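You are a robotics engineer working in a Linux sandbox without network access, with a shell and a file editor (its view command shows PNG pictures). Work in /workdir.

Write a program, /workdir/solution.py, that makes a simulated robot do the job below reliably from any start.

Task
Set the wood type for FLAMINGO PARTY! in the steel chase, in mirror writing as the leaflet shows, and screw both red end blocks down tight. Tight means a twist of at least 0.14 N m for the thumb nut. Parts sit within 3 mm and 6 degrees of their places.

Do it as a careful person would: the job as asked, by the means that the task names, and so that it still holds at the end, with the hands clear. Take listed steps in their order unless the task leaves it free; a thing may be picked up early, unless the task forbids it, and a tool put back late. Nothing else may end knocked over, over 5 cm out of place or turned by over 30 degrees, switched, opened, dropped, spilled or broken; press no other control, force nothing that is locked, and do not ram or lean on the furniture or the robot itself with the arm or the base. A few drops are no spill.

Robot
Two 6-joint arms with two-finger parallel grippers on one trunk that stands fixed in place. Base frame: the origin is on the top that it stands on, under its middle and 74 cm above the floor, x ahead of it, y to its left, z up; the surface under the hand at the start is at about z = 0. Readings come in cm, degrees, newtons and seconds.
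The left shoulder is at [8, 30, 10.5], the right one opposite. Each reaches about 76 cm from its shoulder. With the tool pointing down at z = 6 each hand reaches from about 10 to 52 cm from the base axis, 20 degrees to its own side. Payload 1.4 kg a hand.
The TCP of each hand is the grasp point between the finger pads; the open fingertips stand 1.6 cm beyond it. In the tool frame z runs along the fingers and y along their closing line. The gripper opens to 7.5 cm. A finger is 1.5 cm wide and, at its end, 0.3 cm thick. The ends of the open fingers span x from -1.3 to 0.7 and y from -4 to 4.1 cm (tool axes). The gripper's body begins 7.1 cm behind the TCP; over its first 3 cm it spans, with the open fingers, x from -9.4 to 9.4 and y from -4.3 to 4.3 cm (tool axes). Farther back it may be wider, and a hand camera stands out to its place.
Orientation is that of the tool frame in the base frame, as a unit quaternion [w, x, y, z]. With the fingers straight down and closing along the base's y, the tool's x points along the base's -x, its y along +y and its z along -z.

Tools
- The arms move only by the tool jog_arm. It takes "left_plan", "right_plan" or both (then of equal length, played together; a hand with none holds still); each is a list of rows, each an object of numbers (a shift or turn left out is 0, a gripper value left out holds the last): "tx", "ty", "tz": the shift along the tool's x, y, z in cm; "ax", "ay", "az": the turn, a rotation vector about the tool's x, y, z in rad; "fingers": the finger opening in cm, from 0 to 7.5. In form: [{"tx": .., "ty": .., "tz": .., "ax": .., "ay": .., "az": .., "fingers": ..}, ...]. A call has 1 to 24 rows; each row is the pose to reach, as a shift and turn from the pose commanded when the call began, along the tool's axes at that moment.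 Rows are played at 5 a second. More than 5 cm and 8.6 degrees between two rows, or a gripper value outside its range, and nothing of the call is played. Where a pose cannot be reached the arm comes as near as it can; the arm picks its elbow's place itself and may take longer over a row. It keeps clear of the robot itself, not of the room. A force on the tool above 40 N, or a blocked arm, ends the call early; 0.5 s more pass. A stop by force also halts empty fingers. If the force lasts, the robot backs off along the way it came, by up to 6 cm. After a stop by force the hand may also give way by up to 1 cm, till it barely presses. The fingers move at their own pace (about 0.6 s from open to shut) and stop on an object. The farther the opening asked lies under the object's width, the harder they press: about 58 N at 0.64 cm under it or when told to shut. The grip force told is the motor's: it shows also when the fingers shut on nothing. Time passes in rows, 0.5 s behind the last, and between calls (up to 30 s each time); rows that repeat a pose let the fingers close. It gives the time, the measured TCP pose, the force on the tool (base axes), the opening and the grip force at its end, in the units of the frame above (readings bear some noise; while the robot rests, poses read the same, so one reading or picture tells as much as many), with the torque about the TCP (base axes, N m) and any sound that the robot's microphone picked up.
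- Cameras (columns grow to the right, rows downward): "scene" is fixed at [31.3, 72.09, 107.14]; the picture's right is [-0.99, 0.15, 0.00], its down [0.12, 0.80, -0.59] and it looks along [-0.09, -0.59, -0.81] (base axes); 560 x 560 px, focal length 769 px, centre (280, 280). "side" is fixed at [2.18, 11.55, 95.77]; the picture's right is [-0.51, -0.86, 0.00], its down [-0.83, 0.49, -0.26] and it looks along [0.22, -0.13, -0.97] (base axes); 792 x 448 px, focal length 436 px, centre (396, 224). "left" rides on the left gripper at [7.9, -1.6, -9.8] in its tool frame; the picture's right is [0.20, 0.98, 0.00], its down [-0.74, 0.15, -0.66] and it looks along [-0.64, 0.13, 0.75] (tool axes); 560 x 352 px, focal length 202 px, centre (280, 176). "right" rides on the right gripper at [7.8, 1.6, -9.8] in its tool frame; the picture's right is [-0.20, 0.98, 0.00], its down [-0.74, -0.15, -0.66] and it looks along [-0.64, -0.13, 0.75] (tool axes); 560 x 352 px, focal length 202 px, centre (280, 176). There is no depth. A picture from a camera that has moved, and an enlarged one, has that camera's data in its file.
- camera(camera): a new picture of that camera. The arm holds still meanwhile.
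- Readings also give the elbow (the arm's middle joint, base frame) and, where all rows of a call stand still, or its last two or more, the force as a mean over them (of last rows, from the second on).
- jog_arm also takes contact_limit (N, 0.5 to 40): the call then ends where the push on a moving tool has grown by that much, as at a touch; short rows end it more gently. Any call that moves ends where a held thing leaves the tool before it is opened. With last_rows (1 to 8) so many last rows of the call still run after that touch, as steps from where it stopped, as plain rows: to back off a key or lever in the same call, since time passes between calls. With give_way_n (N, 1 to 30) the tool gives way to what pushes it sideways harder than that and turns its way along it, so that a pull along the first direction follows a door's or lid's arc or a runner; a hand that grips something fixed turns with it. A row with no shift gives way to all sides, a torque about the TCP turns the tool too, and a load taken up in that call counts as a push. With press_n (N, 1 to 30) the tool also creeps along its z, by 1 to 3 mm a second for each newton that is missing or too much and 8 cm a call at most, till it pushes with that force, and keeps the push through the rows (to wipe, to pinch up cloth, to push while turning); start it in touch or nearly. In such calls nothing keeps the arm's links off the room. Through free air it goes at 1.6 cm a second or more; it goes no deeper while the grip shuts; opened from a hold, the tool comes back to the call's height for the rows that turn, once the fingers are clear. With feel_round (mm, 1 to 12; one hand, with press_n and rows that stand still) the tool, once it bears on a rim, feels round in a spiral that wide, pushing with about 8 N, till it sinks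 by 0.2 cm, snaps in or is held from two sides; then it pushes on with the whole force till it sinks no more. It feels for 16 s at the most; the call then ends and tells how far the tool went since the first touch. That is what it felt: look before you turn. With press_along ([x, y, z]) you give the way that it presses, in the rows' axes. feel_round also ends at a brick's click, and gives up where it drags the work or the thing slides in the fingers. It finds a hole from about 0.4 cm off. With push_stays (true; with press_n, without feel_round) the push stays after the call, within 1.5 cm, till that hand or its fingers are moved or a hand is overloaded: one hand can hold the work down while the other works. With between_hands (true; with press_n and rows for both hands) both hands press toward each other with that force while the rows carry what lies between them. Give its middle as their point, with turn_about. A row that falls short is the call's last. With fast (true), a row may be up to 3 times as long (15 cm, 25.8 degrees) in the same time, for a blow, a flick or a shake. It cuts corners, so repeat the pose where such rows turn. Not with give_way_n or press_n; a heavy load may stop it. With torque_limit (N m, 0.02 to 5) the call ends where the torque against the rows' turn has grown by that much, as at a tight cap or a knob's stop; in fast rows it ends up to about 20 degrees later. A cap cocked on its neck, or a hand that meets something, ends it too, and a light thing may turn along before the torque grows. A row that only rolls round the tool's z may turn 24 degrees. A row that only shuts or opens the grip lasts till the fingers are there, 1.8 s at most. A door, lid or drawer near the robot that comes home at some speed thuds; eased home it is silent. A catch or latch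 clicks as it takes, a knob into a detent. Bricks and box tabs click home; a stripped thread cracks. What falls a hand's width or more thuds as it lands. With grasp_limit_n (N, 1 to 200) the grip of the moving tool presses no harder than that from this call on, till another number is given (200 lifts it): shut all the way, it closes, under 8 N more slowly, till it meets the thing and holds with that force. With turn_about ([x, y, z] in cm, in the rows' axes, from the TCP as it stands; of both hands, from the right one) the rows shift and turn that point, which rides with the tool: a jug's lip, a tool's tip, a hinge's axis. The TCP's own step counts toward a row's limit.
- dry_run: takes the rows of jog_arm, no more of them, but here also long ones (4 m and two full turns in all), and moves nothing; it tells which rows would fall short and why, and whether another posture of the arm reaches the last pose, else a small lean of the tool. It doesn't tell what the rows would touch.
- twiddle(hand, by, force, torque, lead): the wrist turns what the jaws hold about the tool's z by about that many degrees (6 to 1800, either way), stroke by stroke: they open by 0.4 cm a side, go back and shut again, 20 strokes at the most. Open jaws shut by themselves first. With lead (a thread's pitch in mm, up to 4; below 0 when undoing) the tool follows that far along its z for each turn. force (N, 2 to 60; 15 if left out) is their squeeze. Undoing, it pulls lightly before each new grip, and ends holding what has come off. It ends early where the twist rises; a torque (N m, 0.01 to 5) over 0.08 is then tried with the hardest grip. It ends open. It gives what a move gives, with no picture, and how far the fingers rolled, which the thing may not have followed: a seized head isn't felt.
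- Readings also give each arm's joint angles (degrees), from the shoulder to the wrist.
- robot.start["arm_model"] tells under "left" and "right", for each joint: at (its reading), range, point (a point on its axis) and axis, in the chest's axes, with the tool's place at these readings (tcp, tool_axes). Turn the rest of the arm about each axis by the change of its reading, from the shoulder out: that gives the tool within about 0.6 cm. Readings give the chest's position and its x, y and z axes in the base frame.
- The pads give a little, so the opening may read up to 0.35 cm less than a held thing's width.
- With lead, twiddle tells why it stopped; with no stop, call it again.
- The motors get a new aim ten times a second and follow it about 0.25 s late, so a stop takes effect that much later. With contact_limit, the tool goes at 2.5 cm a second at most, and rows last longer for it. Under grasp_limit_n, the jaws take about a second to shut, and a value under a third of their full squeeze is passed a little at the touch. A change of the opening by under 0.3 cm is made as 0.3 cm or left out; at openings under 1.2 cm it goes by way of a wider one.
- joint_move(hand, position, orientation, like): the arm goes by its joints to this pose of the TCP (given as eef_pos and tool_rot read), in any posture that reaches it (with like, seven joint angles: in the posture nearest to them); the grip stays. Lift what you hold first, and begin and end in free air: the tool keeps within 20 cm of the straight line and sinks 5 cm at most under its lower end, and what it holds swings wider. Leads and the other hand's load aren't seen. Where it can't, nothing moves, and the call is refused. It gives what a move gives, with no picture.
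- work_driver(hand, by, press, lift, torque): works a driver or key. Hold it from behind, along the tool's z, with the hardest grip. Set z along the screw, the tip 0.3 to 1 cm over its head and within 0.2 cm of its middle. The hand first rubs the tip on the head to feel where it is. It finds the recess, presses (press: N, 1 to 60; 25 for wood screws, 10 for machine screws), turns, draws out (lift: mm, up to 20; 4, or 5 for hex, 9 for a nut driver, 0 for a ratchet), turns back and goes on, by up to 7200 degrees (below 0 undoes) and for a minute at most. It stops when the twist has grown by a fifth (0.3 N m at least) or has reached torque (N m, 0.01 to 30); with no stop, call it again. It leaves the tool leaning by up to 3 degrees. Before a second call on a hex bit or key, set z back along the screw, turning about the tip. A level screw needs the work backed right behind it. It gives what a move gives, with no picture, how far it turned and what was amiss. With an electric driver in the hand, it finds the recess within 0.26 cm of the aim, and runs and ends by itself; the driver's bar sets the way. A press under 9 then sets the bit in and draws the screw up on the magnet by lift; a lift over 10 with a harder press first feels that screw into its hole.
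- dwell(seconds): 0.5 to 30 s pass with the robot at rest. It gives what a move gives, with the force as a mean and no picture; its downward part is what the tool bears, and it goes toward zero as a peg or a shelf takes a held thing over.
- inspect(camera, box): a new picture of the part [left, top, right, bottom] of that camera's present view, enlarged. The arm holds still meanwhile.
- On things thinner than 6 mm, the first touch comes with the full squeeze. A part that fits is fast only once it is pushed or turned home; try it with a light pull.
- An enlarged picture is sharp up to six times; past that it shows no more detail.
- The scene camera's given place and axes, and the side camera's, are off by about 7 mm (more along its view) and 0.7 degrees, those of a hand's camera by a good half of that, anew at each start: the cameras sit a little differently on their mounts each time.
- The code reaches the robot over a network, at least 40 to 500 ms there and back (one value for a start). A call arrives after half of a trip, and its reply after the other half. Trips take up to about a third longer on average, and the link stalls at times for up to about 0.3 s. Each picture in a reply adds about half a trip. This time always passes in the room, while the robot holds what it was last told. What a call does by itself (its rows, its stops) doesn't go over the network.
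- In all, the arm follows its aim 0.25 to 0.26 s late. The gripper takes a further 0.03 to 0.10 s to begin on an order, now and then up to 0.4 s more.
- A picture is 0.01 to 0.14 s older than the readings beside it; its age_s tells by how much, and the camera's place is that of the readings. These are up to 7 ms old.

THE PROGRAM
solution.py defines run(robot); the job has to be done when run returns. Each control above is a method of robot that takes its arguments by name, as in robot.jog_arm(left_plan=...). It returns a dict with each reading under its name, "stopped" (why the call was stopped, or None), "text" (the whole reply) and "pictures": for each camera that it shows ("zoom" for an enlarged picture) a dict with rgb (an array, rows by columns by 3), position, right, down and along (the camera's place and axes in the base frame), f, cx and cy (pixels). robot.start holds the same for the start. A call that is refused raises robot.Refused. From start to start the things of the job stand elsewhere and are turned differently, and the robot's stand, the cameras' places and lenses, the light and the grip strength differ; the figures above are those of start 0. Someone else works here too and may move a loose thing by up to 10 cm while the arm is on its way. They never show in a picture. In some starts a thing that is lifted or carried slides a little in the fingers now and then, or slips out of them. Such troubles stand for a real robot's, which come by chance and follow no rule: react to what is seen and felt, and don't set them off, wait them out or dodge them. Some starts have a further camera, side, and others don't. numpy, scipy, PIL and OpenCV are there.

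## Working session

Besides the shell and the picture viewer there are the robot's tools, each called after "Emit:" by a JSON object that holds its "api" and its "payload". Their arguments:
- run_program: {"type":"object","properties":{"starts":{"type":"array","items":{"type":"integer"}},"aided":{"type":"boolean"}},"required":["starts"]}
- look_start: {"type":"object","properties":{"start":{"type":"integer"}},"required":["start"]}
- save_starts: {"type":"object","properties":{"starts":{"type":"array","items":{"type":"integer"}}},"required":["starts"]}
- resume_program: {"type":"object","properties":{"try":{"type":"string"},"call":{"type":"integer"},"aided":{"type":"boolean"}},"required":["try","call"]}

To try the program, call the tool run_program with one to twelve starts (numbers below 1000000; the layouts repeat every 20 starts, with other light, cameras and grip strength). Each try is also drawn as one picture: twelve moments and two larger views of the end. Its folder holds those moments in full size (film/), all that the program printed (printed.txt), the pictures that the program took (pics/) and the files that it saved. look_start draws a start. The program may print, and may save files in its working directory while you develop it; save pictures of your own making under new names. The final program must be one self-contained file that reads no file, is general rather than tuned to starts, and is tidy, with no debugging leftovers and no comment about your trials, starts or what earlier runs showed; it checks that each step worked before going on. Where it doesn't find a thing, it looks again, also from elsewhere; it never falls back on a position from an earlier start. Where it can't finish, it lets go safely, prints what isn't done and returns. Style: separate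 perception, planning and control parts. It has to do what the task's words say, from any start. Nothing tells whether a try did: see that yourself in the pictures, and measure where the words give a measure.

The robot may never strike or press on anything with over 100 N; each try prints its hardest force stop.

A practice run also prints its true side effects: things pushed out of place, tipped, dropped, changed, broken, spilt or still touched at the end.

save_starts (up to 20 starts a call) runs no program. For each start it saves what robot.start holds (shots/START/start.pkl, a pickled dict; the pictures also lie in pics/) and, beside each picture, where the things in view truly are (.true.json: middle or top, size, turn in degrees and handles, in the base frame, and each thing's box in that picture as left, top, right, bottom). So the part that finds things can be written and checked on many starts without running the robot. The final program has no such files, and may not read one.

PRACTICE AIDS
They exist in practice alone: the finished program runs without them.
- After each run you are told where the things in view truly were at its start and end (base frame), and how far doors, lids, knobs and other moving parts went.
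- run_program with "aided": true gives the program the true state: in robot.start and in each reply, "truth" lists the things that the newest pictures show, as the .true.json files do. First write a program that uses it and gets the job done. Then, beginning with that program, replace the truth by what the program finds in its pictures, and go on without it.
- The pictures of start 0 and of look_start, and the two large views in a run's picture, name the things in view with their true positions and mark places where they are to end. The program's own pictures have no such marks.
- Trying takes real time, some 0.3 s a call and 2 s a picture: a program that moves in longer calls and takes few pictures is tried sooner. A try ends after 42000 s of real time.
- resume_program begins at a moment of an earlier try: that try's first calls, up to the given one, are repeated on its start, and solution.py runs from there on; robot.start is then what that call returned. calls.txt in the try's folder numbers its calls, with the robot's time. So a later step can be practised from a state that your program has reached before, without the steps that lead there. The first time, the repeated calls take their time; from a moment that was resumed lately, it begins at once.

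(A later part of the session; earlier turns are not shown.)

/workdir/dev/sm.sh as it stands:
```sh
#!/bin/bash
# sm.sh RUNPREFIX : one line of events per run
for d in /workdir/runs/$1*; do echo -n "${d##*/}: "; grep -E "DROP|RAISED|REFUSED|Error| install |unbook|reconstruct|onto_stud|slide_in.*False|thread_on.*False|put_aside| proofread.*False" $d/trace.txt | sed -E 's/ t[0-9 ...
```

Emit:
{"api": "run_program", "payload": {"starts": [24,26,27,32,33,19]}}

```text
start 24: the program ran to its end; ended at 1942 s after 1373 calls; force stops 0; side effects: none; picture: runs/037_start24/film.png
truly, at the start (base frame, cm): type chase middle [26.8, -4.4, 1.7], turned -90.0 degrees; letter block middle [22.2, -26.7, 1.8], turned -90.0 degrees; letter block middle [29.2, -21.1, 1.8], turned -90.0 degrees; letter block middle [36.4, 17.5, 1.8], turned -90.0 degrees; letter block middle [29.2, -26.7, 1.8], turned -90.0 degrees; letter block middle [36.4, 11.9, 1.8], turned -90.0 degrees; letter block middle [29.2, -32.3, 1.8], turned -90.0 degrees; letter block middle [36.2, -26.7, 1.8], turned -90.0 degrees; letter block middle [29.4, 17.5, 1.8], turned -90.0 degrees; flamingo block middle [29.4, 23.1, 1.8], turned -90.0 degrees; letter block middle [22.4, 11.9, 1.8], turned -90.0 degrees; letter block middle [12.6, -36.8, 1.2], turned 124.0 degrees; letter block middle [29.4, 11.9, 1.8], turned -90.0 degrees; letter block middle [22.2, -21.1, 1.8], turned -90.0 degrees; letter block middle [22.4, 23.1, 1.8], turned -90.0 degrees; exclamation block middle [36.2, -21.1, 1.8], turned -90.0 degrees
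truly, at the end (base frame, cm): type chase middle [26.7, -4.4, 1.7], turned -90.0 degrees; letter block middle [29.3, -13.1, 2.2], turned -90.0 degrees; letter block middle [29.4, -11.5, 2.2], turned -90.0 degrees; letter block middle [29.4, -9.7, 2.2], turned -90.0 degrees; letter block middle [29.3, -7.7, 2.2], turned -90.0 degrees; letter block middle [29.4, -6.0, 2.2], turned -90.0 degrees; letter block middle [29.4, -4.5, 2.2], turned -90.0 degrees; letter block middle [29.4, -2.7, 2.2], turned -90.0 degrees; letter block middle [29.4, -0.7, 2.2], turned -90.0 degrees; flamingo block middle [24.0, -12.8, 2.2], turned -90.0 degrees; letter block middle [24.0, -10.9, 2.2], turned -90.0 degrees; letter block middle [24.0, -9.1, 2.2], turned -90.0 degrees; letter block middle [24.0, -7.1, 2.2], turned -90.0 degrees; letter block middle [24.0, -5.3, 2.2], turned -90.0 degrees; letter block middle [24.0, -3.5, 2.2], turned -90.0 degrees; exclamation block middle [24.0, -1.9, 2.2], turned -91.0 degrees
calls 1373 t 1941.7 cpu 224

start 26: the program ran to its end; ended at 1098 s after 712 calls; force stops 0; side effects: none; picture: runs/037_start26/film.png
truly, at the start (base frame, cm): type chase middle [31.2, -4.3, 1.7], turned -90.0 degrees; letter block middle [26.7, -26.6, 1.8], turned -90.0 degrees; letter block middle [33.3, -19.9, 1.8], turned -99.0 degrees; letter block middle [40.7, 17.6, 1.8], turned -90.0 degrees; letter block middle [33.7, -26.6, 1.8], turned -90.0 degrees; letter block middle [48.0, 6.3, 1.8], turned 163.0 degrees; letter block middle [33.7, -32.2, 1.8], turned -90.0 degrees; letter block middle [40.7, -26.6, 1.8], turned -90.0 degrees; letter block middle [33.7, 17.6, 1.8], turned -90.0 degrees; flamingo block middle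 [33.7, 23.2, 1.8], turned -90.0 degrees; letter block middle [26.7, 12.0, 1.8], turned -90.0 degrees; letter block middle [25.9, -38.8, 1.5], turned 174.0 degrees; letter block middle [33.7, 12.0, 1.8], turned -90.0 degrees; letter block middle [26.7, -21.0, 1.8], turned -90.0 degrees; letter block middle [26.7, 23.2, 1.8], turned -90.0 degrees; exclamation block middle [40.7, -21.0, 1.8], turned -90.0 degrees
truly, at the end (base frame, cm): type chase middle [31.2, -4.3, 1.7], turned -90.0 degrees; letter block middle [33.8, -12.9, 2.2], turned -90.0 degrees; letter block middle [33.8, -11.4, 2.2], turned -90.0 degrees; letter block middle [40.7, 17.6, 1.8], turned -90.0 degrees; letter block middle [33.8, -7.5, 2.2], turned -90.0 degrees; letter block middle [33.8, -5.9, 2.2], turned -90.0 degrees; letter block middle [33.8, -4.4, 2.2], turned -90.0 degrees; letter block middle [40.9, -10.7, 1.8], turned -86.0 degrees; letter block middle [33.7, 17.6, 1.8], turned -90.0 degrees; flamingo block middle [33.7, 23.2, 1.8], turned -90.0 degrees; letter block middle [26.7, 12.0, 1.8], turned -90.0 degrees; letter block middle [33.8, -9.6, 2.2], turned -90.0 degrees; letter block middle [33.7, 12.0, 1.8], turned -90.0 degrees; letter block middle [26.7, -21.0, 1.8], turned -90.0 degrees; letter block middle [26.7, 23.2, 1.8], turned -90.0 degrees; exclamation block middle [40.2, -10.4, 4.1], turned 118.0 degrees
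Stopped: the G can't be found.
Not in place or not tight: G, O, flamingo, P, A, R, T, Y, !, balloon, end block, end block, thumb nut, thumb nut
calls 712 t 1098.2 cpu 250

start 27: the program ran to its end; ended at 2232 s after 1131 calls; force stops 0; side effects: none; picture: runs/037_start27/film.png
truly, at the start (base frame, cm): type chase middle [31.9, -9.1, 1.7], turned -90.0 degrees; letter block middle [26.2, -30.0, 1.8], turned 20.0 degrees; letter block middle [34.3, -25.8, 1.8], turned -90.0 degrees; letter block middle [41.4, 12.8, 1.8], turned -90.0 degrees; letter block middle [34.3, -31.4, 1.8], turned -90.0 degrees; letter block middle [41.4, 7.2, 1.8], turned -90.0 degrees; letter block middle [34.3, -37.0, 1.8], turned -90.0 degrees; letter block middle [41.3, -31.4, 1.8], turned -90.0 degrees; letter block middle [34.4, 12.8, 1.8], turned -90.0 degrees; flamingo block middle [34.4, 18.4, 1.8], turned -90.0 degrees; letter block middle [27.4, 7.3, 1.8], turned -90.0 degrees; letter block middle [18.1, -42.6, 1.2], turned 28.0 degrees; letter block middle [34.4, 7.2, 1.8], turned -90.0 degrees; letter block middle [27.3, -25.7, 1.8], turned -90.0 degrees; letter block middle [27.4, 18.5, 1.8], turned -90.0 degrees; exclamation block middle [41.3, -25.8, 1.8], turned -90.0 degrees
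truly, at the end (base frame, cm): type chase middle [31.8, -9.1, 1.7], turned -90.0 degrees; letter block middle [34.4, -17.7, 2.2], turned -90.0 degrees; letter block middle [34.4, -16.1, 2.2], turned -90.0 degrees; letter block middle [34.4, -14.4, 2.2], turned -90.0 degrees; letter block middle [34.5, -12.3, 2.2], turned -90.0 degrees; letter block middle [34.5, -10.7, 2.2], turned -90.0 degrees; letter block middle [34.5, -9.2, 2.2], turned -90.0 degrees; letter block middle [34.5, -7.3, 2.2], turned -90.0 degrees; letter block middle [34.5, -5.4, 2.2], turned -90.0 degrees; flamingo block middle [29.0, -17.5, 2.2], turned -90.0 degrees; letter block middle [29.0, -15.6, 2.2], turned -90.0 degrees; letter block middle [29.0, -13.7, 2.2], turned -90.0 degrees; letter block middle [34.0, -3.0, 2.6], turned -171.0 degrees; letter block middle [27.3, -25.8, 1.8], turned -90.0 degrees; letter block middle [27.4, 18.4, 1.8], turned -90.0 degrees; exclamation block middle [41.3, -25.8, 1.8], turned -90.0 degrees
Stopped: no hand can take the R.
Not in place or not tight: R, T, Y, !, balloon, end block, end block, thumb nut, thumb nut
calls 1131 t 2231.5 cpu 348

start 32: the program ran to its end; ended at 1342 s after 863 calls; force stops 0; side effects: none; picture: runs/037_start32/film.png
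truly, at the start (base frame, cm): type chase middle [30.8, -4.3, 1.7], turned -91.0 degrees; letter block middle [26.1, -26.6, 1.8], turned -91.0 degrees; letter block middle [33.1, -21.0, 1.8], turned -91.0 degrees; letter block middle [40.6, 17.5, 1.8], turned -91.0 degrees; letter block middle [33.1, -26.6, 1.8], turned -91.0 degrees; letter block middle [49.3, 4.7, 1.8], turned 153.0 degrees; letter block middle [33.0, -32.2, 1.8], turned -91.0 degrees; letter block middle [40.1, -26.7, 1.8], turned -91.0 degrees; letter block middle [33.6, 17.6, 1.8], turned -91.0 degrees; flamingo block middle [33.7, 23.2, 1.8], turned -91.0 degrees; letter block middle [26.5, 12.0, 1.8], turned -91.0 degrees; letter block middle [27.7, -35.3, 1.8], turned -128.0 degrees; letter block middle [33.5, 12.0, 1.8], turned -91.0 degrees; letter block middle [26.1, -21.0, 1.8], turned -91.0 degrees; letter block middle [26.7, 23.2, 1.8], turned -91.0 degrees; exclamation block middle [40.1, -21.1, 1.8], turned -91.0 degrees
truly, at the end (base frame, cm): type chase middle [30.8, -4.4, 1.7], turned -91.0 degrees; letter block middle [33.3, -13.0, 2.2], turned -91.0 degrees; letter block middle [33.3, -11.4, 2.2], turned -91.0 degrees; letter block middle [28.0, -9.0, 2.2], turned -91.0 degrees; letter block middle [33.4, -7.6, 2.2], turned -91.0 degrees; letter block middle [33.5, -6.0, 2.2], turned 89.0 degrees; letter block middle [33.4, -4.5, 2.2], turned -91.0 degrees; letter block middle [33.5, -2.6, 2.2], turned -91.0 degrees; letter block middle [33.5, -0.6, 2.2], turned -91.0 degrees; flamingo block middle [27.9, -12.7, 2.2], turned -91.0 degrees; letter block middle [28.0, -10.8, 2.2], turned -91.0 degrees; letter block middle [33.4, -9.6, 2.2], turned -91.0 degrees; letter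 block middle [28.0, -7.0, 2.2], turned -91.0 degrees; letter block middle [28.0, -8.0, 4.5], turned -87.0 degrees; letter block middle [26.6, 23.2, 1.8], turned -91.0 degrees; exclamation block middle [40.1, -21.1, 1.8], turned -91.0 degrees
Stopped: the T can't be found.
Not in place or not tight: T, Y, !, balloon, end block, end block, thumb nut, thumb nut
calls 863 t 1341.5 cpu 206

start 33: the program ran to its end; ended at 1470 s after 982 calls; force stops 0; side effects: none; picture: runs/037_start33/film.png
truly, at the start (base frame, cm): type chase middle [26.2, -9.3, 1.7], turned -90.0 degrees; letter block middle [21.7, -31.6, 1.8], turned -90.0 degrees; letter block middle [28.7, -26.0, 1.8], turned -90.0 degrees; letter block middle [35.7, 12.6, 1.8], turned -90.0 degrees; letter block middle [28.7, -31.6, 1.8], turned -90.0 degrees; letter block middle [43.0, 1.8, 1.8], turned 36.0 degrees; letter block middle [28.7, -37.2, 1.8], turned -90.0 degrees; letter block middle [35.7, -31.6, 1.8], turned -90.0 degrees; letter block middle [28.7, 12.6, 1.8], turned -90.0 degrees; flamingo block middle [28.7, 18.2, 1.8], turned -90.0 degrees; letter block middle [21.7, 7.0, 1.8], turned -90.0 degrees; letter block middle [18.0, -48.6, 1.2], turned -4.0 degrees; letter block middle [28.7, 7.0, 1.8], turned -90.0 degrees; letter block middle [21.7, -26.0, 1.8], turned -90.0 degrees; letter block middle [21.7, 18.2, 1.8], turned -90.0 degrees; exclamation block middle [38.2, -24.8, 1.8], turned -152.0 degrees
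truly, at the end (base frame, cm): type chase middle [26.1, -9.3, 1.7], turned -90.0 degrees; letter block middle [28.7, -17.9, 2.2], turned -90.0 degrees; letter block middle [28.7, -16.4, 2.2], turned -90.0 degrees; letter block middle [28.8, -14.6, 2.2], turned -90.0 degrees; letter block middle [28.7, -12.6, 2.2], turned -90.0 degrees; letter block middle [28.8, -10.9, 2.2], turned 90.0 degrees; letter block middle [28.7, -9.4, 2.2], turned -90.0 degrees; letter block middle [28.7, -7.6, 2.2], turned -90.0 degrees; letter block middle [28.8, -5.6, 2.2], turned -90.0 degrees; flamingo block middle [23.4, -17.7, 2.2], turned -90.0 degrees; letter block middle [23.3, -15.8, 2.2], turned -90.0 degrees; letter block middle [23.4, -14.0, 2.2], turned -90.0 degrees; letter block middle [23.4, -12.0, 2.2], turned -90.0 degrees; letter block middle [23.3, -10.2, 2.2], turned -90.0 degrees; letter block middle [23.4, -8.4, 2.2], turned -90.0 degrees; exclamation block middle [23.3, -6.8, 2.2], turned -90.0 degrees
calls 982 t 1470.3 cpu 134

start 19: the program ran to its end; ended at 1684 s after 1197 calls; force stops 0; side effects: none; picture: runs/037_start19/film.png
truly, at the start (base frame, cm): type chase middle [31.3, 5.4, 1.7], turned -89.0 degrees; letter block middle [27.1, -17.0, 1.8], turned -89.0 degrees; letter block middle [34.0, -11.3, 1.8], turned -89.0 degrees; letter block middle [40.5, 27.4, 1.8], turned -89.0 degrees; letter block middle [34.1, -16.9, 1.8], turned -89.0 degrees; letter block middle [46.3, 16.9, 1.8], turned 165.0 degrees; letter block middle [34.1, -22.5, 1.8], turned -89.0 degrees; letter block middle [41.1, -16.8, 1.8], turned -89.0 degrees; letter block middle [33.5, 27.3, 1.8], turned -89.0 degrees; flamingo block middle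 [33.4, 32.9, 1.8], turned -89.0 degrees; letter block middle [26.6, 21.6, 1.8], turned -89.0 degrees; letter block middle [27.0, -27.8, 1.8], turned 117.0 degrees; letter block middle [33.6, 21.7, 1.8], turned -89.0 degrees; letter block middle [27.0, -11.4, 1.8], turned -89.0 degrees; letter block middle [26.4, 32.8, 1.8], turned -89.0 degrees; exclamation block middle [41.0, -11.2, 1.8], turned -89.0 degrees
truly, at the end (base frame, cm): type chase middle [31.2, 5.3, 1.7], turned -89.0 degrees; letter block middle [34.0, -3.2, 2.2], turned -89.0 degrees; letter block middle [33.9, -1.7, 2.2], turned -89.0 degrees; letter block middle [34.0, 0.1, 2.2], turned -89.0 degrees; letter block middle [33.9, 2.2, 2.2], turned -89.0 degrees; letter block middle [33.9, 3.8, 2.2], turned 90.0 degrees; letter block middle [33.8, 5.3, 2.2], turned -90.0 degrees; letter block middle [33.8, 7.1, 2.2], turned -90.0 degrees; letter block middle [33.9, 9.1, 2.2], turned -90.0 degrees; flamingo block middle [28.6, -3.1, 2.2], turned -89.0 degrees; letter block middle [28.6, -1.2, 2.2], turned -89.0 degrees; letter block middle [28.5, 0.7, 2.2], turned -89.0 degrees; letter block middle [28.5, 2.6, 2.2], turned -89.0 degrees; letter block middle [28.4, 4.4, 2.2], turned -89.0 degrees; letter block middle [28.4, 6.3, 2.2], turned -89.0 degrees; exclamation block middle [28.4, 7.8, 2.2], turned -89.0 degrees
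calls 1197 t 1684.3 cpu 127
```

```bash
cd /workdir/dev; W=130 ./sm.sh 037 | sed -E 's/#[0-9]+ dropped //g; s/#[0-9]+ [A-Za-z! ]+ regrasp aside/RG/g; s/#[0-9]+ R:/R:/g' | cut -c1-1500
```

```text
037_start19: #55 DROP F -2.76,-9.58 R:F? q0.90 t90 RG [F] #132 DROP L -2.32,-6.98 R:L? q0.86 t89 RG R:L? q0.95 t89 RG [L,A,M] #302 DROP I 0.21,0.71 R:I? q0.96 t90 RG #360 I needs another grasp [I,N,G,O,fl,P] #509 right arm was stopped: stopped in row 6 right hand: held thing left tool; commanded pose is now measured one [A] #550 DROP R -3.04,9.26 R:R? q0.95 t90 RG [R,T,Y] #687 DROP ! -3.77,-1.41 R:!? q0.94 t88 RG [!] #780 DROP balloon -7.88,4.52 R:balloon? q0.88 t21 [ba,en] RG [en,th,th] 
037_start24: #52 DROP F -4.84,-15.37 R:F? q0.97 t0 RG R:F? q0.95 t90 RG [F] #154 DROP L -2.20,-12.96 [L] #198 DROP A -1.41,-3.80 R:A? q0.89 t71 RG [A,M,I] #321 N isnt where it was [N,G,O,fl,P] #454 A regrasp #458 DROP A -13.84,-31.27 R:A? q0.98 t89 #491 A regrasp #495 right arm was stopped: stopped in row 21 right hand: held thing left tool; commanded pose is now measured one R:A? q0.95 t89 RG [A] #572 left arm was stopped: stopped in row 4 left hand: held thing left tool; commanded pose is now measured one R:R? q0.92 t89 #618 R regrasp #622 left arm was stopped: stopped in row 13 left hand: held thing left tool; commanded pose is now measured one R:R? q0.90 t89 #657 R regrasp #661 left arm was stopped: stopped in row 8 left hand: held thing left tool; commanded pose is now measured one R:R? q0.89 t89 RG [R,T,Y,!] RG [ba] #866 end block regrasp #870 DROP end block -1.89,12.55 R:end block? q0.90 t23 [en] R:end block? q0.93 t22 #975 DROP end block -6.36,9.44 R:end block? q0.88 t0 [en,th] #1190 DROP thumb nut -7.64,8.36 R:thumb nut? q0.92 t89 RG [th] 
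037_start26: [F] #77 DROP L -2.28,-11.44 [L,A,M] #163 DROP I 2.70,2.34 #179 ! was taken for I R:I? q0.94 t89 RG R:I? q0.95 t89 RG #262 I needs another grasp RG [I] #312 DROP N 0.91,-11.14 [N] #355 right arm was stopped: stopped in row 5 right hand: held thing left tool; commanded pose is now measured one R:G? q0.96 t89 RG #399 G needs another grasp R:G? q0.83 t2 #416 G needs another grasp R:balloon? q0.89 t72 #435 G needs another grasp R:G? q0.83 t0 R:G? q0.84 t9 #468 fingers didnt shut on G R:!? q0.96 t89 R:G? q0.74 t0 #500 G needs another grasp R:!? q0.96 t89 aside R:G? q0.68 t0 #581 no hand can take G R:G? q0.67 t0 #617 no hand can take G #711 GiveUpG cant be found 
037_start27: #52 DROP F -8.09,-15.08 R:F? q0.94 t90 RG R:F? q0.93 t89 RG [F,L] #183 DROP A -0.46,-2.53 R:A? q0.87 t0 [A,M,I,N] #314 DROP G -1.86,1.15 R:G? q0.94 t89 RG R:G? q0.95 t89 RG [G,O] #457 DROP flamingo -4.90,-4.79 R:flamingo? q0.84 t0 [fl] #524 DROP P -6.43,1.88 R:P? q0.86 t0 [P,A] #617 DROP R -3.48,7.62 R:R? q0.91 t89 #643 no hand can take R R:R? q0.91 t89 #666 no hand can take R R:R? q0.91 t89 #689 no hand can take R R:R? q0.91 t89 #712 no hand can take R R:R? q0.91 t89 #735 no hand can take R R:R? q0.91 t89 #758 no hand can take R R:R? q0.90 t89 #781 no hand can take R R:R? q0.90 t89 #804 no hand can take R R:R? q0.90 t89 #827 no hand can take R R:R? q0.89 t89 #850 no hand can take R R:R? q0.90 t89 #873 no hand can take R R:R? q0.91 t89 #896 no hand can take R R:R? q0.90 t89 #919 no hand can take R R:R? q0.90 t89 #942 no hand can take R R:R? q0.86 t89 #961 no hand can take R R:R? q0.90 t89 #982 no hand can take R R:R? q0.90 t89 #1003 no hand can take R R:R? q0.90 t89 #1024 no hand can take R R:R? q0.91 t89 #1045 no hand can take R R:R? q0.91 t89 #1066 no hand can take R R:R? q0.91 t89 #1087 no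 hand can take R R:R? q0.91 t89 #1108 no hand can take R R:R? q0.90 t89 #1129 no hand can take R 
037_start32: [F] #80 DROP L -2.12,-11.83 [L] #126 DROP A -1.64,-10.18 R:A? q0.94 t89 #165 left arm was stopped: stopped in row 4 left hand: held thing left tool; commanded pose is now measured one R:A? q0.93 t89 R:A? q0.90 t89 #214 A regrasp #218 left arm was stopped: stopped in row 22 left hand: held thing left tool; commanded pose is now measured one R:A? q0.94 t89 R:A? q0.85 t89 RG R:A? q0.90 t89 [A] R:A? q0.89 t89 #348 DROP M -0.94,-14.96 R:A? q0.83 t89 aside R:A? q0.77 t89 aside [M,I,N,G,O] #572 DROP flamingo 1.95,9.68 R:flamingo? q0.94 t89 RG [fl,P,A] #711 DROP R -5.97,0.60 R:R? q0.90 t0 [R] #776 DROP T -7.47,-3.31 #862 GiveUpT cant be found 
037_start33: [F,L,A] #124 DROP M -1.94,-3.40 R:Y? q0.97 t26 #151 fingers didnt shut on Y R:Y? q0.93 t89 aside R:M? q0.94 t89 RG [M,I,N,G,O,fl] #378 DROP P -6.97,-2.10 R:P? q0.85 t89 RG [P,A,R,T] #538 DROP Y -6.27,18.60 [Y,!] #605 DROP balloon -7.67,6.13 R:balloon? q0.84 t27 [ba,en,en,th,th] 
```

```bash
cd /workdir/dev; ls; wc -l src/*.py; cat build.sh; ls /workdir /workdir/runs 2>/dev/null | head -80
```

```text
base0.py
blocks.pkl
build.sh
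cal.pkl
drops.py
e0.py
e1.py
e10.py
e11.py
e2.py
e3.py
e4.py
e5.py
e6.py
e7.py
e8.py
e9.py
ed.py
fake.py
fin.py
glyphs.pkl
harness.py
lags.pkl
lib.py
mont.py
replay.py
res.sh
slides.py
sm.sh
src
src_bak1
src_bak2
src_bak3
src_bak4
src_bak5
src_bak6
src_bak7
src_bak8
summ.py
t1.py
t10.py
t11.py
t12.py
t13.py
t14.py
t15.py
t16.py
t17.py
t18.py
t19.py
t2.py
t20.py
t21.py
t22.py
t23.py
t24.py
t25.py
t26.py
t27.py
t28.py
t29.py
t3.py
t30.py
t31.py
t32.py
t33.py
t34.py
t35.py
t36.py
t37.py
t38.py
t39.py
t4.py
t40.py
t41.py
t42.py
t43.py
t44.py
t45.py
t46.py
t47.py
t48.py
t49.py
t5.py
t50.py
t51.py
t52.py
t53.py
t54.py
t55.py
t56.py
t57.py
t58.py
t59.py
t6.py
t60.py
t61.py
t62.py
t63.py
t64.py
t65.py
t66.py
t67.py
t68.py
t7.py
t8.py
t9.py
tr.sh
txt.py
v.py
views.pkl
vis0.py
   421 src/p0.py
   731 src/p1.py
   162 src/p2.py
   354 src/p3.py
   307 src/p4.py
   177 src/p5.py
   392 src/p6.py
  2544 total
#!/bin/bash
# build.sh [experiment.py] | build.sh final
cd /workdir/dev
if [ "$1" = final ]; then cat src/p*.py > ../solution.py; else cat src/p*.py harness.py $1 > ../solution.py; fi
python -m py_compile ../solution.py && wc -l ../solution.py
/workdir:
__pycache__
dev
pics
runs
shots
show_true.py
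solution.py
start0

/workdir/runs:
002_start0
003_start0
004_start0
004_start11
004_start3
005_start0
006_start0
006_start5
007_start2
007_start5
008_start2
009_start2
010_start2
011_start2
012_start2
013_start1
013_start18
013_start3
013_start7
014_start7
015_start7
016_start7
017_start4
017_start6
017_start8
017_start9
018_start4
019_start4
019_start6
019_start8
019_start9
020_start4
021_start4
022_start4
023_start6
024_start12
024_start9
025_start12
025_start9
026_start18
026_start3
026_start9
027_start9
028_start10
028_start13
028_start14
028_start15
029_start16
029_start17
029_start19
029_start24
029_start26
029_start33
030_start20
030_start22
030_start25
030_start27
030_start29
030_start31
030_start32
030_start38
031_start32
032_start32
033_start25
033_start26
033_start27
033_start31
034_start20
034_start22
```

```bash
cd /workdir/dev; cat src/p6.py
```

```text
# ======================================================================================
# The job
# ======================================================================================

NUT_TORQUE = 0.2        # N m; well over the 0.14 that count as tight
RETRY_STEPS = ((0, 0, 0), (0, 0.1, 0), (0.12, 0, 2), (-0.12, 0, -2))    # across and along the row, turn


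@dataclass
class Load:
    """A part in a hand."""
    hand: Hand
    shape: Shape
    hold: np.ndarray    # its pose in the tool

    @property
    def span(self):
        return span_of(self.shape, squared(self.hold, self.shape))

    @property
    def is_held(self):
        return self.hand.has(self.span)

    @property
    def pose(self):
        return self.hand.pose @ self.hold

    def tool_for(self, pose):
        return pose @ inv(self.hold)

    def above(self, pose):
        return lifted(self.tool_for(pose), self.shape, self.hold)

    def pin(self, eye, point, axes):
        """Moves the belief along the line of sight, which a picture leaves open, to agree with a point."""
        ray = unit(self.pose[:3, 3] - eye)
        slide = (point - self.pose[:3, 3])[axes] @ ray[axes] / (ray[axes] @ ray[axes] + 0.01)
        self.hold = inv(self.hand.pose) @ shift(*ray * np.clip(slide, -0.45, 0.45)) @ self.pose


class Job:
    def __init__(self, robot):
        pictures = robot.start['pictures']
        mat = find_mat(pictures.values())
        if mat is None:
            mat = find_mat(robot.camera(camera=name)['pictures'][name] for name in pictures)
        if mat is None:
            raise GiveUp("the cutting mat isn't to be seen")
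        hands = {side: Hand(robot, side, inv(mat)) for side in SIDES}
        self.bench = Bench()
        self.planner = Planner(self.bench, {side: hand.model for side, hand in hands.items()})
        self.arms = Arms(hands, self.planner)
        self.eyes = Eyes(robot, hands, inv(mat))
        self.scout = Scout(self.arms, self.eyes, self.planner, self.bench)
        self.load = None
        self.last_seen = None   # where the part in question was last
        self.left_at = None     # the place in the chase at which it was let go
        self.tried = []         # the tool poses in which it was to be taken
        self.upset = False      # whether something went wrong near the set type

    def run(self):
        self.persist(self.scout.get_bearings)
        for _ in range(2 * len(seats_in_order())):
            if self.planner.open_seats():
                self.persist(self.install_next)
        if self.planner.open_seats():
            raise GiveUp("the type doesn't stay in place")
        self.persist(self.arms.park)

    def persist(self, step, *arguments):
        """Starts a step anew for as long as there is hope for it."""
        for attempt in range(24):
            try:
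                if attempt:
                    self.recover()
                return step(*arguments)
            except Interrupted as reason:
                trouble = reason
        raise GiveUp(trouble)

    def recover(self):
        """Brings the busy hand up into free air, and notices if it has lost its part."""
        load = self.load
        if load is not None:
            load.hand.grip(0)
            if not load.is_held:
                self.last_seen, self.load = load.pose[:3, 3], None
        if self.arms.busy_side is not None:
            hand = self.arms.hands[self.arms.busy_side]
            self.upset |= self.bench.beside_chase(hand.pose[:3, 3]) < 2
            if self.load is None and hand.is_shut:
                hand.grip(hand.width + 0.9)
            hand.rise()

    def withdraw(self):
        """Lets go of the load and takes both hands away, as far as that can be done."""
        with suppress(Interrupted, GiveUp):
            self.recover()
            if self.load is not None:
                self.put_aside(np.eye(4))
        with suppress(Interrupted):
            if self.load is not None:
                self.set_down(self.bench.fallen(self.load.shape, self.load.pose).pose)
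            self.arms.park()

    def install_next(self):
        shape, seat = self.planner.open_seats()[0]
        if self.load is not None:
            self.put_aside(seat)
        if self.left_at is None:
            self.scout.find(shape, self.last_seen)
            if (self.upset or shape is END_BLOCK and not self.tried) and not self.bench.strays():
                self.upset = False
                if not self.scout.proofread():
                    raise Interrupted('the type has been upset')
            self.fetch(shape, seat)
            if self.load.shape is not shape:
                raise Interrupted(f'the {self.load.shape.name} is in the way')
            self.bring_to_seat(seat)
        if shape is NUT:
            self.tighten()
        else:
            stand_off = apply(inv(self.bench.chase @ seat), self.check_seat(shape).pose[:3, 3])[1]
            self.left_at = shift(y=max(stand_off, 0)) @ self.left_at
        self.bench.book(shape, self.left_at)
        self.last_seen, self.left_at, self.tried = None, None, []

    # ---- fetching ----

    def choose_grasp(self, shape, seat):
        """The best grasp of a part of that kind, or of one that is in its way."""
        wanted = self.bench.of_kind(shape)
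        beside = [part for part in self.bench.loose if part.quality > GOOD_FIT and part not in wanted
                  and any(distance(part.pose, other.pose) < 5 for other in wanted)]
        for parts in (self.bench.strays()[-1:], wanted, beside):
            options = [(grasp.cost + 2 * (part.shape is not shape) + (not part.certain)
                        + 2 * sum(is_near(tool, grasp.tool, 1.5, 6) for tool in self.tried), grasp, part)
                       for part in parts for grasp in self.planner.grasps(part, seat, self.arms.busy_side)]
            options = sorted(options, key=lambda option: option[0])[:40]
            for margin, (_, grasp, part) in product((0.5, 0), options):
                if self.arms.use(grasp.side).can_reach(grasp.hover, grasp.above, grasp.tool, margin=margin):
                    self.tried.append(grasp.tool)
                    return grasp, part
        for part in wanted:
            self.last_seen = part.centre
            self.bench.forget(part)
        raise Interrupted(f'no hand can take the {shape.name}')

    def approach(self, shape, seat):
        """Takes a hand over the part to fetch. Gives the grasp, and the part as seen from there."""
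        for part in dict.fromkeys(self.bench.of_kind(shape) + self.bench.strays()[-1:]):
            if self.bench.is_astray(part):
                self.last_seen = part.centre
                self.scout.examine(part)
        grasp, part = self.choose_grasp(shape, seat)
        if not part.may_be(shape):
            shape = part.shape
        hand = self.arms.use(grasp.side)
        hand.rise()
        hand.travel(grasp.hover, fingers=max(grasp.opening, 4.5))
        self.last_seen = part.centre
        self.scout.survey(hand.side, but=part)
        closeup = self.eyes.closeup(part.centre, shape.radius + 0.8, 60)
        self.bench.forget(part)
        seen, astray = identify(closeup, self.bench, part), self.bench.is_astray(part)
        if seen.quality <= GOOD_FIT - 0.2 * astray or not (astray or is_new(closeup, seen, self.bench.fixed())):
            raise Interrupted(f"the {shape.name} isn't where it was")
        self.bench.note(seen)
        if seen.shape is not shape and seen.is_upright and not astray:
            raise Interrupted(f'the {seen.shape.name} was taken for the {shape.name}')
        options = [option for option in self.planner.grasps(seen, seat, hand.side) if option.side == hand.side
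                   and option.cost < grasp.cost + 2 and is_near(option.tool, grasp.tool, 2, 15)]
        if not options:
            raise Interrupted(f'the {shape.name} needs another grasp')
        return min(options, key=lambda option: option.cost + angle_between(option.tool, grasp.tool) / 2), seen

    def fetch(self, shape, seat):
        grasp, part = self.approach(shape, seat)
        hand, shape = self.arms.hands[grasp.side], part.shape
        hand.glide((grasp.above, 3), fingers=grasp.opening)
        if not hand.descend(grasp.above, grasp.tool):
            raise Interrupted(f"the fingers didn't get round the {shape.name}")
        load = Load(hand, shape, squared(top_first(inv(hand.pose) @ part.pose, shape), shape))
        hand.grip(0)
        if not load.is_held:
            raise Interrupted(f"the fingers didn't shut on the {shape.name}")
        self.bench.forget(part)
        self.load = load
        hand.glide((grasp.above, 3), (grasp.hover, 2))

    def carry_over(self, pose):
        """Takes the load over a pose, and looks how it lies in the fingers by then."""
        load = self.load
        load.hand.travel(load.above(pose))
        self.inspect_load()

    def inspect_load(self):
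        load = self.load
        self.scout.look(load.hand.side)
        if not load.is_held:
            raise Interrupted(f'the {load.shape.name} has slipped out')
        closeup = self.eyes.closeup(apply(load.pose, load.shape.middle), load.shape.radius + 0.3, 80)
        part = fit_held(behind_type(closeup, self.bench, load.shape, load.pose), load.hand.pose, load.shape, load.hold)
        if part.quality > 0.45:
            load.hold = inv(load.hand.pose) @ part.pose

    def let_go(self, gap):
        load = self.load
        load.hand.relax()
        load.hand.grip(load.span + 2 * gap)
        self.last_seen, self.load = load.pose[:3, 3], None
        load.hand.rise()

    def put_aside(self, seat):
        """Leaves the load on the mat, where it can be taken in a better way."""
        load = self.load
        hand = self.arms.use(load.hand.side)
        places = self.planner.stopovers(hand.side, load.shape, load.hold, seat, load.pose[:3, 3])
        pose = next((pose for pose in islice(places, 40)
                     if hand.can_reach(load.above(pose), load.tool_for(pose))), None)
        if pose is None:
            raise GiveUp(f'there is no place to put the {load.shape.name} down')
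        self.carry_over(pose)
        self.set_down(pose)

    def set_down(self, pose):
        load = self.load
        tool = load.tool_for(pose)
        load.hand.glide((shift(z=0.7) @ tool, 3), (shift(z=-0.2) @ tool, 3))
        self.bench.note(self.bench.fallen(load.shape, pose))
        self.let_go(0.7)

    # ---- seating ----

    def bring_to_seat(self, seat):
        """Puts the load in its place in the chase and lets go."""
        load = self.load
        hand, shape = load.hand, load.shape
        insert = {NUT: self.onto_stud, END_BLOCK: self.thread_on}.get(shape, self.slide_in)
        for across, along, angle in RETRY_STEPS:
            goal = self.planner.goal(hand.side, shape, load.hold, seat)
            if goal is None or not self.arms.use(hand.side).can_reach(load.above(goal), load.tool_for(goal)):
                break
            place = inv(self.bench.chase) @ goal
            self.carry_over(goal)
            if self.eyes.wide.located and not self.scout.chase_seen:
                self.scout.look_for_chase()
            elif self.planner.suits(shape, load.hold, HOLD_SLACK):
                if insert(shift(across, along) @ place @ turn(Z, angle) if shape.body == 'wood' else place):
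                    self.left_at = place
                    return self.let_go(0.45)
                self.scout.look_for_chase()
        raise Interrupted(f"the {shape.name} doesn't go into its place as it is held")

    def is_down(self):
        return self.load.pose[2, 3] < CHASE_FLOOR + 0.35

    def slide_in(self, place):
        """Dips one edge of a block into its row, finds the wall with it, and packs the block."""
        load, hand, chase = self.load, self.load.hand, self.bench.chase
        across, along, up = chase[:3, :3].T
        x, y, z = place[:3, 3]
        entry = shift(y=max(self.bench.row_end(x) + load.shape.width / 2 - y, 0) + ENTRY_GAP) @ place
        tilted = turn(Y, -ENTRY_TILT, entry[:3, 3] - X * TYPE_LENGTH / 2) @ entry

        def dipped(short, depth):
            """The tool's pose with that edge so short of the wall, and so far below the wall's top."""
            return load.tool_for(chase @ shift(short, 0, CHASE_TOP - z - depth) @ tilted)

        hand.glide((dipped(0.38, -1.5), 3), (dipped(0.38, -0.5), 2))
        hand.settle(dipped(0.38, -0.5), 0.15)
        level, home = load.tool_for(chase @ entry), load.tool_for(chase @ place)
        hand.push((dipped(0.38, 0.35), 3, -0.3 * up),
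                  (dipped(0.12, 0.4), 3, -0.5 * up - 3 * across),
                  (dipped(0, 0.45), 4, -0.5 * up - 3.5 * across),
                  (level, 5, -2 * up - 2.5 * across),
                  (level, 2, -2 * up))
        if not self.is_down():
            return False
        hand.push((level, 1, -up), (home, 3, -up - along), (home, 3, -up - 3 * along))
        return True

    def is_on_stud(self, place):
        """Looks whether the load has the stud in its hole, or rests on top of it."""
        load = self.load
        load.hand.relax()
        self.inspect_load()
        taken = load.pose[2, 3] < STUD_TOP - 0.33
        top = np.r_[apply(self.bench.chase, place[:3, 3])[:2], STUD_TOP]
        load.pin(self.eyes.wide.pose[:3, 3], top, [0, 1] if taken else [2])
        return taken

    def onto_stud(self, place):
        """Lowers the load's hole onto the stud. Each miss is seen, and made up for in the next go."""
        load, hand = self.load, self.load.hand
        drift = np.zeros(2)
        for _ in range(7):
            tool = shift(*-drift) @ load.tool_for(self.bench.chase @ shift(z=STUD_TOP - place[2, 3]) @ place)
            hand.glide((shift(z=0.4) @ tool, 3))
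            hand.settle(shift(z=0.4) @ tool, 0.13, tries=2)
            hand.glide((shift(z=-0.2) @ tool, 3), (shift(z=-0.85) @ tool, 3))
            if self.is_on_stud(place):
                return True
            drift = 0.5 * (drift + np.clip(hand.pose[:2, 3] - tool[:2, 3], -0.3, 0.3))
            hand.glide((shift(z=0.4) @ hand.pose, 1))
        return False

    def thread_on(self, place):
        """Puts an end block over its stud, and eases it into its row with its free edge first."""
        load, hand = self.load, self.load.hand
        if not self.onto_stud(shift(y=0.05) @ place):
            return False
        for angle in (0, 1.5, -1.5):
            goal = self.bench.chase @ place @ turn(Z, angle)
            wall = 1 if (inv(goal) @ load.pose)[0, 3] > 0 else -1     # the one that it may rest on
            tilted = load.tool_for(shift(z=CHASE_TOP - CHASE_FLOOR - 0.15) @ goal @ turn(Y, -4 * wall))
            level, outwards = load.tool_for(goal), wall * goal[:3, 0]
            hand.push((tilted, 4, -Z + 1.5 * outwards),
                      (tilted, 4, -1.5 * Z - 2.5 * outwards),
                      (level, 4, -2.5 * Z - 1.5 * outwards),
                      (level, 3, -2.5 * Z))
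            if self.is_down() or self.is_on_stud(place) and self.is_down():
                return True
        return False

    def tighten(self):
        """Screws the nut that sits on its stud down, till two strokes in a row meet the torque."""
        seated = self.left_at[2, 3]
        height, stops, turned = NUT_START, 0, False
        for _ in range(16):
            nut = self.look_at_seat(NUT, height - seated) if turned else self.check_seat(NUT, height - seated)
            height = height if nut is None else nut.pose[2, 3]
            if stops >= 2 and height < seated + 0.2:
                return
            tips = np.r_[apply(self.bench.chase, self.left_at[:3, 3])[:2], max(height + 0.25, seated + 0.4)]
            stroke = self.planner.stroke(tips, self.arms.busy_side)
            if stroke is None:
                raise GiveUp('no hand can turn a thumb nut')
            side, first, last = stroke
            tool = reaching(tips, first)
            if side != self.arms.busy_side:     # that hand has to see the nut for itself first
                self.arms.use(side).travel(shift(z=2) @ tool, fingers=NUT_OPENING)
            elif stops:
                stops = stops + 1 if self.turn_nut(tool, 40) else 0
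            else:
                stops, turned = int(any(self.turn_nut(tool, first - last) for _ in range(4))), True
        raise GiveUp("a thumb nut doesn't come tight")

    def turn_nut(self, tool, degrees):
        """One stroke from that pose on. True if it met the torque."""
        hand, above = self.arms.hands[self.arms.busy_side], shift(z=1.2) @ tool
        hand.travel(above, fingers=NUT_OPENING)
        if not hand.descend(above, tool):
            raise Interrupted("the fingers didn't get round a thumb nut")
        hand.grip(0)
        if not hand.has(2 * NUT_RADIUS):
            raise Interrupted("the fingers didn't shut on a thumb nut")
        tight = hand.twist(degrees, NUT_TORQUE)
        hand.grip(NUT_OPENING)
        hand.rise(above[2, 3])
        return tight

    def look_at_seat(self, shape, rise):
        """The part that was left in the chase, if need be as seen from elsewhere, or None."""
        place = shift(z=rise) @ self.left_at
        self.scout.look(self.arms.busy_side)
        part = self.scout.see_seated(shape, place)
        if part is not None:
            return part
        self.scout.look_for_chase()
        views = self.scout.walk_round(apply(self.bench.chase, place[:3, 3]))
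        return next(filter(None, (self.scout.see_seated(shape, place) for _ in views)), None)

    def check_seat(self, shape, rise=0.0):
        part = self.look_at_seat(shape, rise)
        if part is None:
            self.left_at = None
            raise Interrupted(f"the {shape.name} isn't in its place")
        return part


def run(robot):
    job = None
    try:
        job = Job(robot)
        job.run()
    except GiveUp as reason:
        print(f'Stopped: {reason}.')
        left = job.planner.open_seats() if job else seats_in_order()
        print('Not in place or not tight:', ', '.join(shape.name for shape, _ in left) or 'none')
        if job:
            job.withdraw()
```

```bash
cd /workdir/dev; ./build.sh final; cp ../solution.py final_v1.py; df -h /workdir | tail -1; ls /workdir/runs | tail -30
```

```text
2544 ../solution.py
/dev/vda        252G  6.1G   76G   8% /
029_start26
029_start33
030_start20
030_start22
030_start25
030_start27
030_start29
030_start31
030_start32
030_start38
031_start32
032_start32
033_start25
033_start26
033_start27
033_start31
034_start20
034_start22
034_start25
034_start29
034_start31
034_start38
035_start25
036_start31
037_start19
037_start24
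037_start26
037_start27
037_start32
037_start33
```

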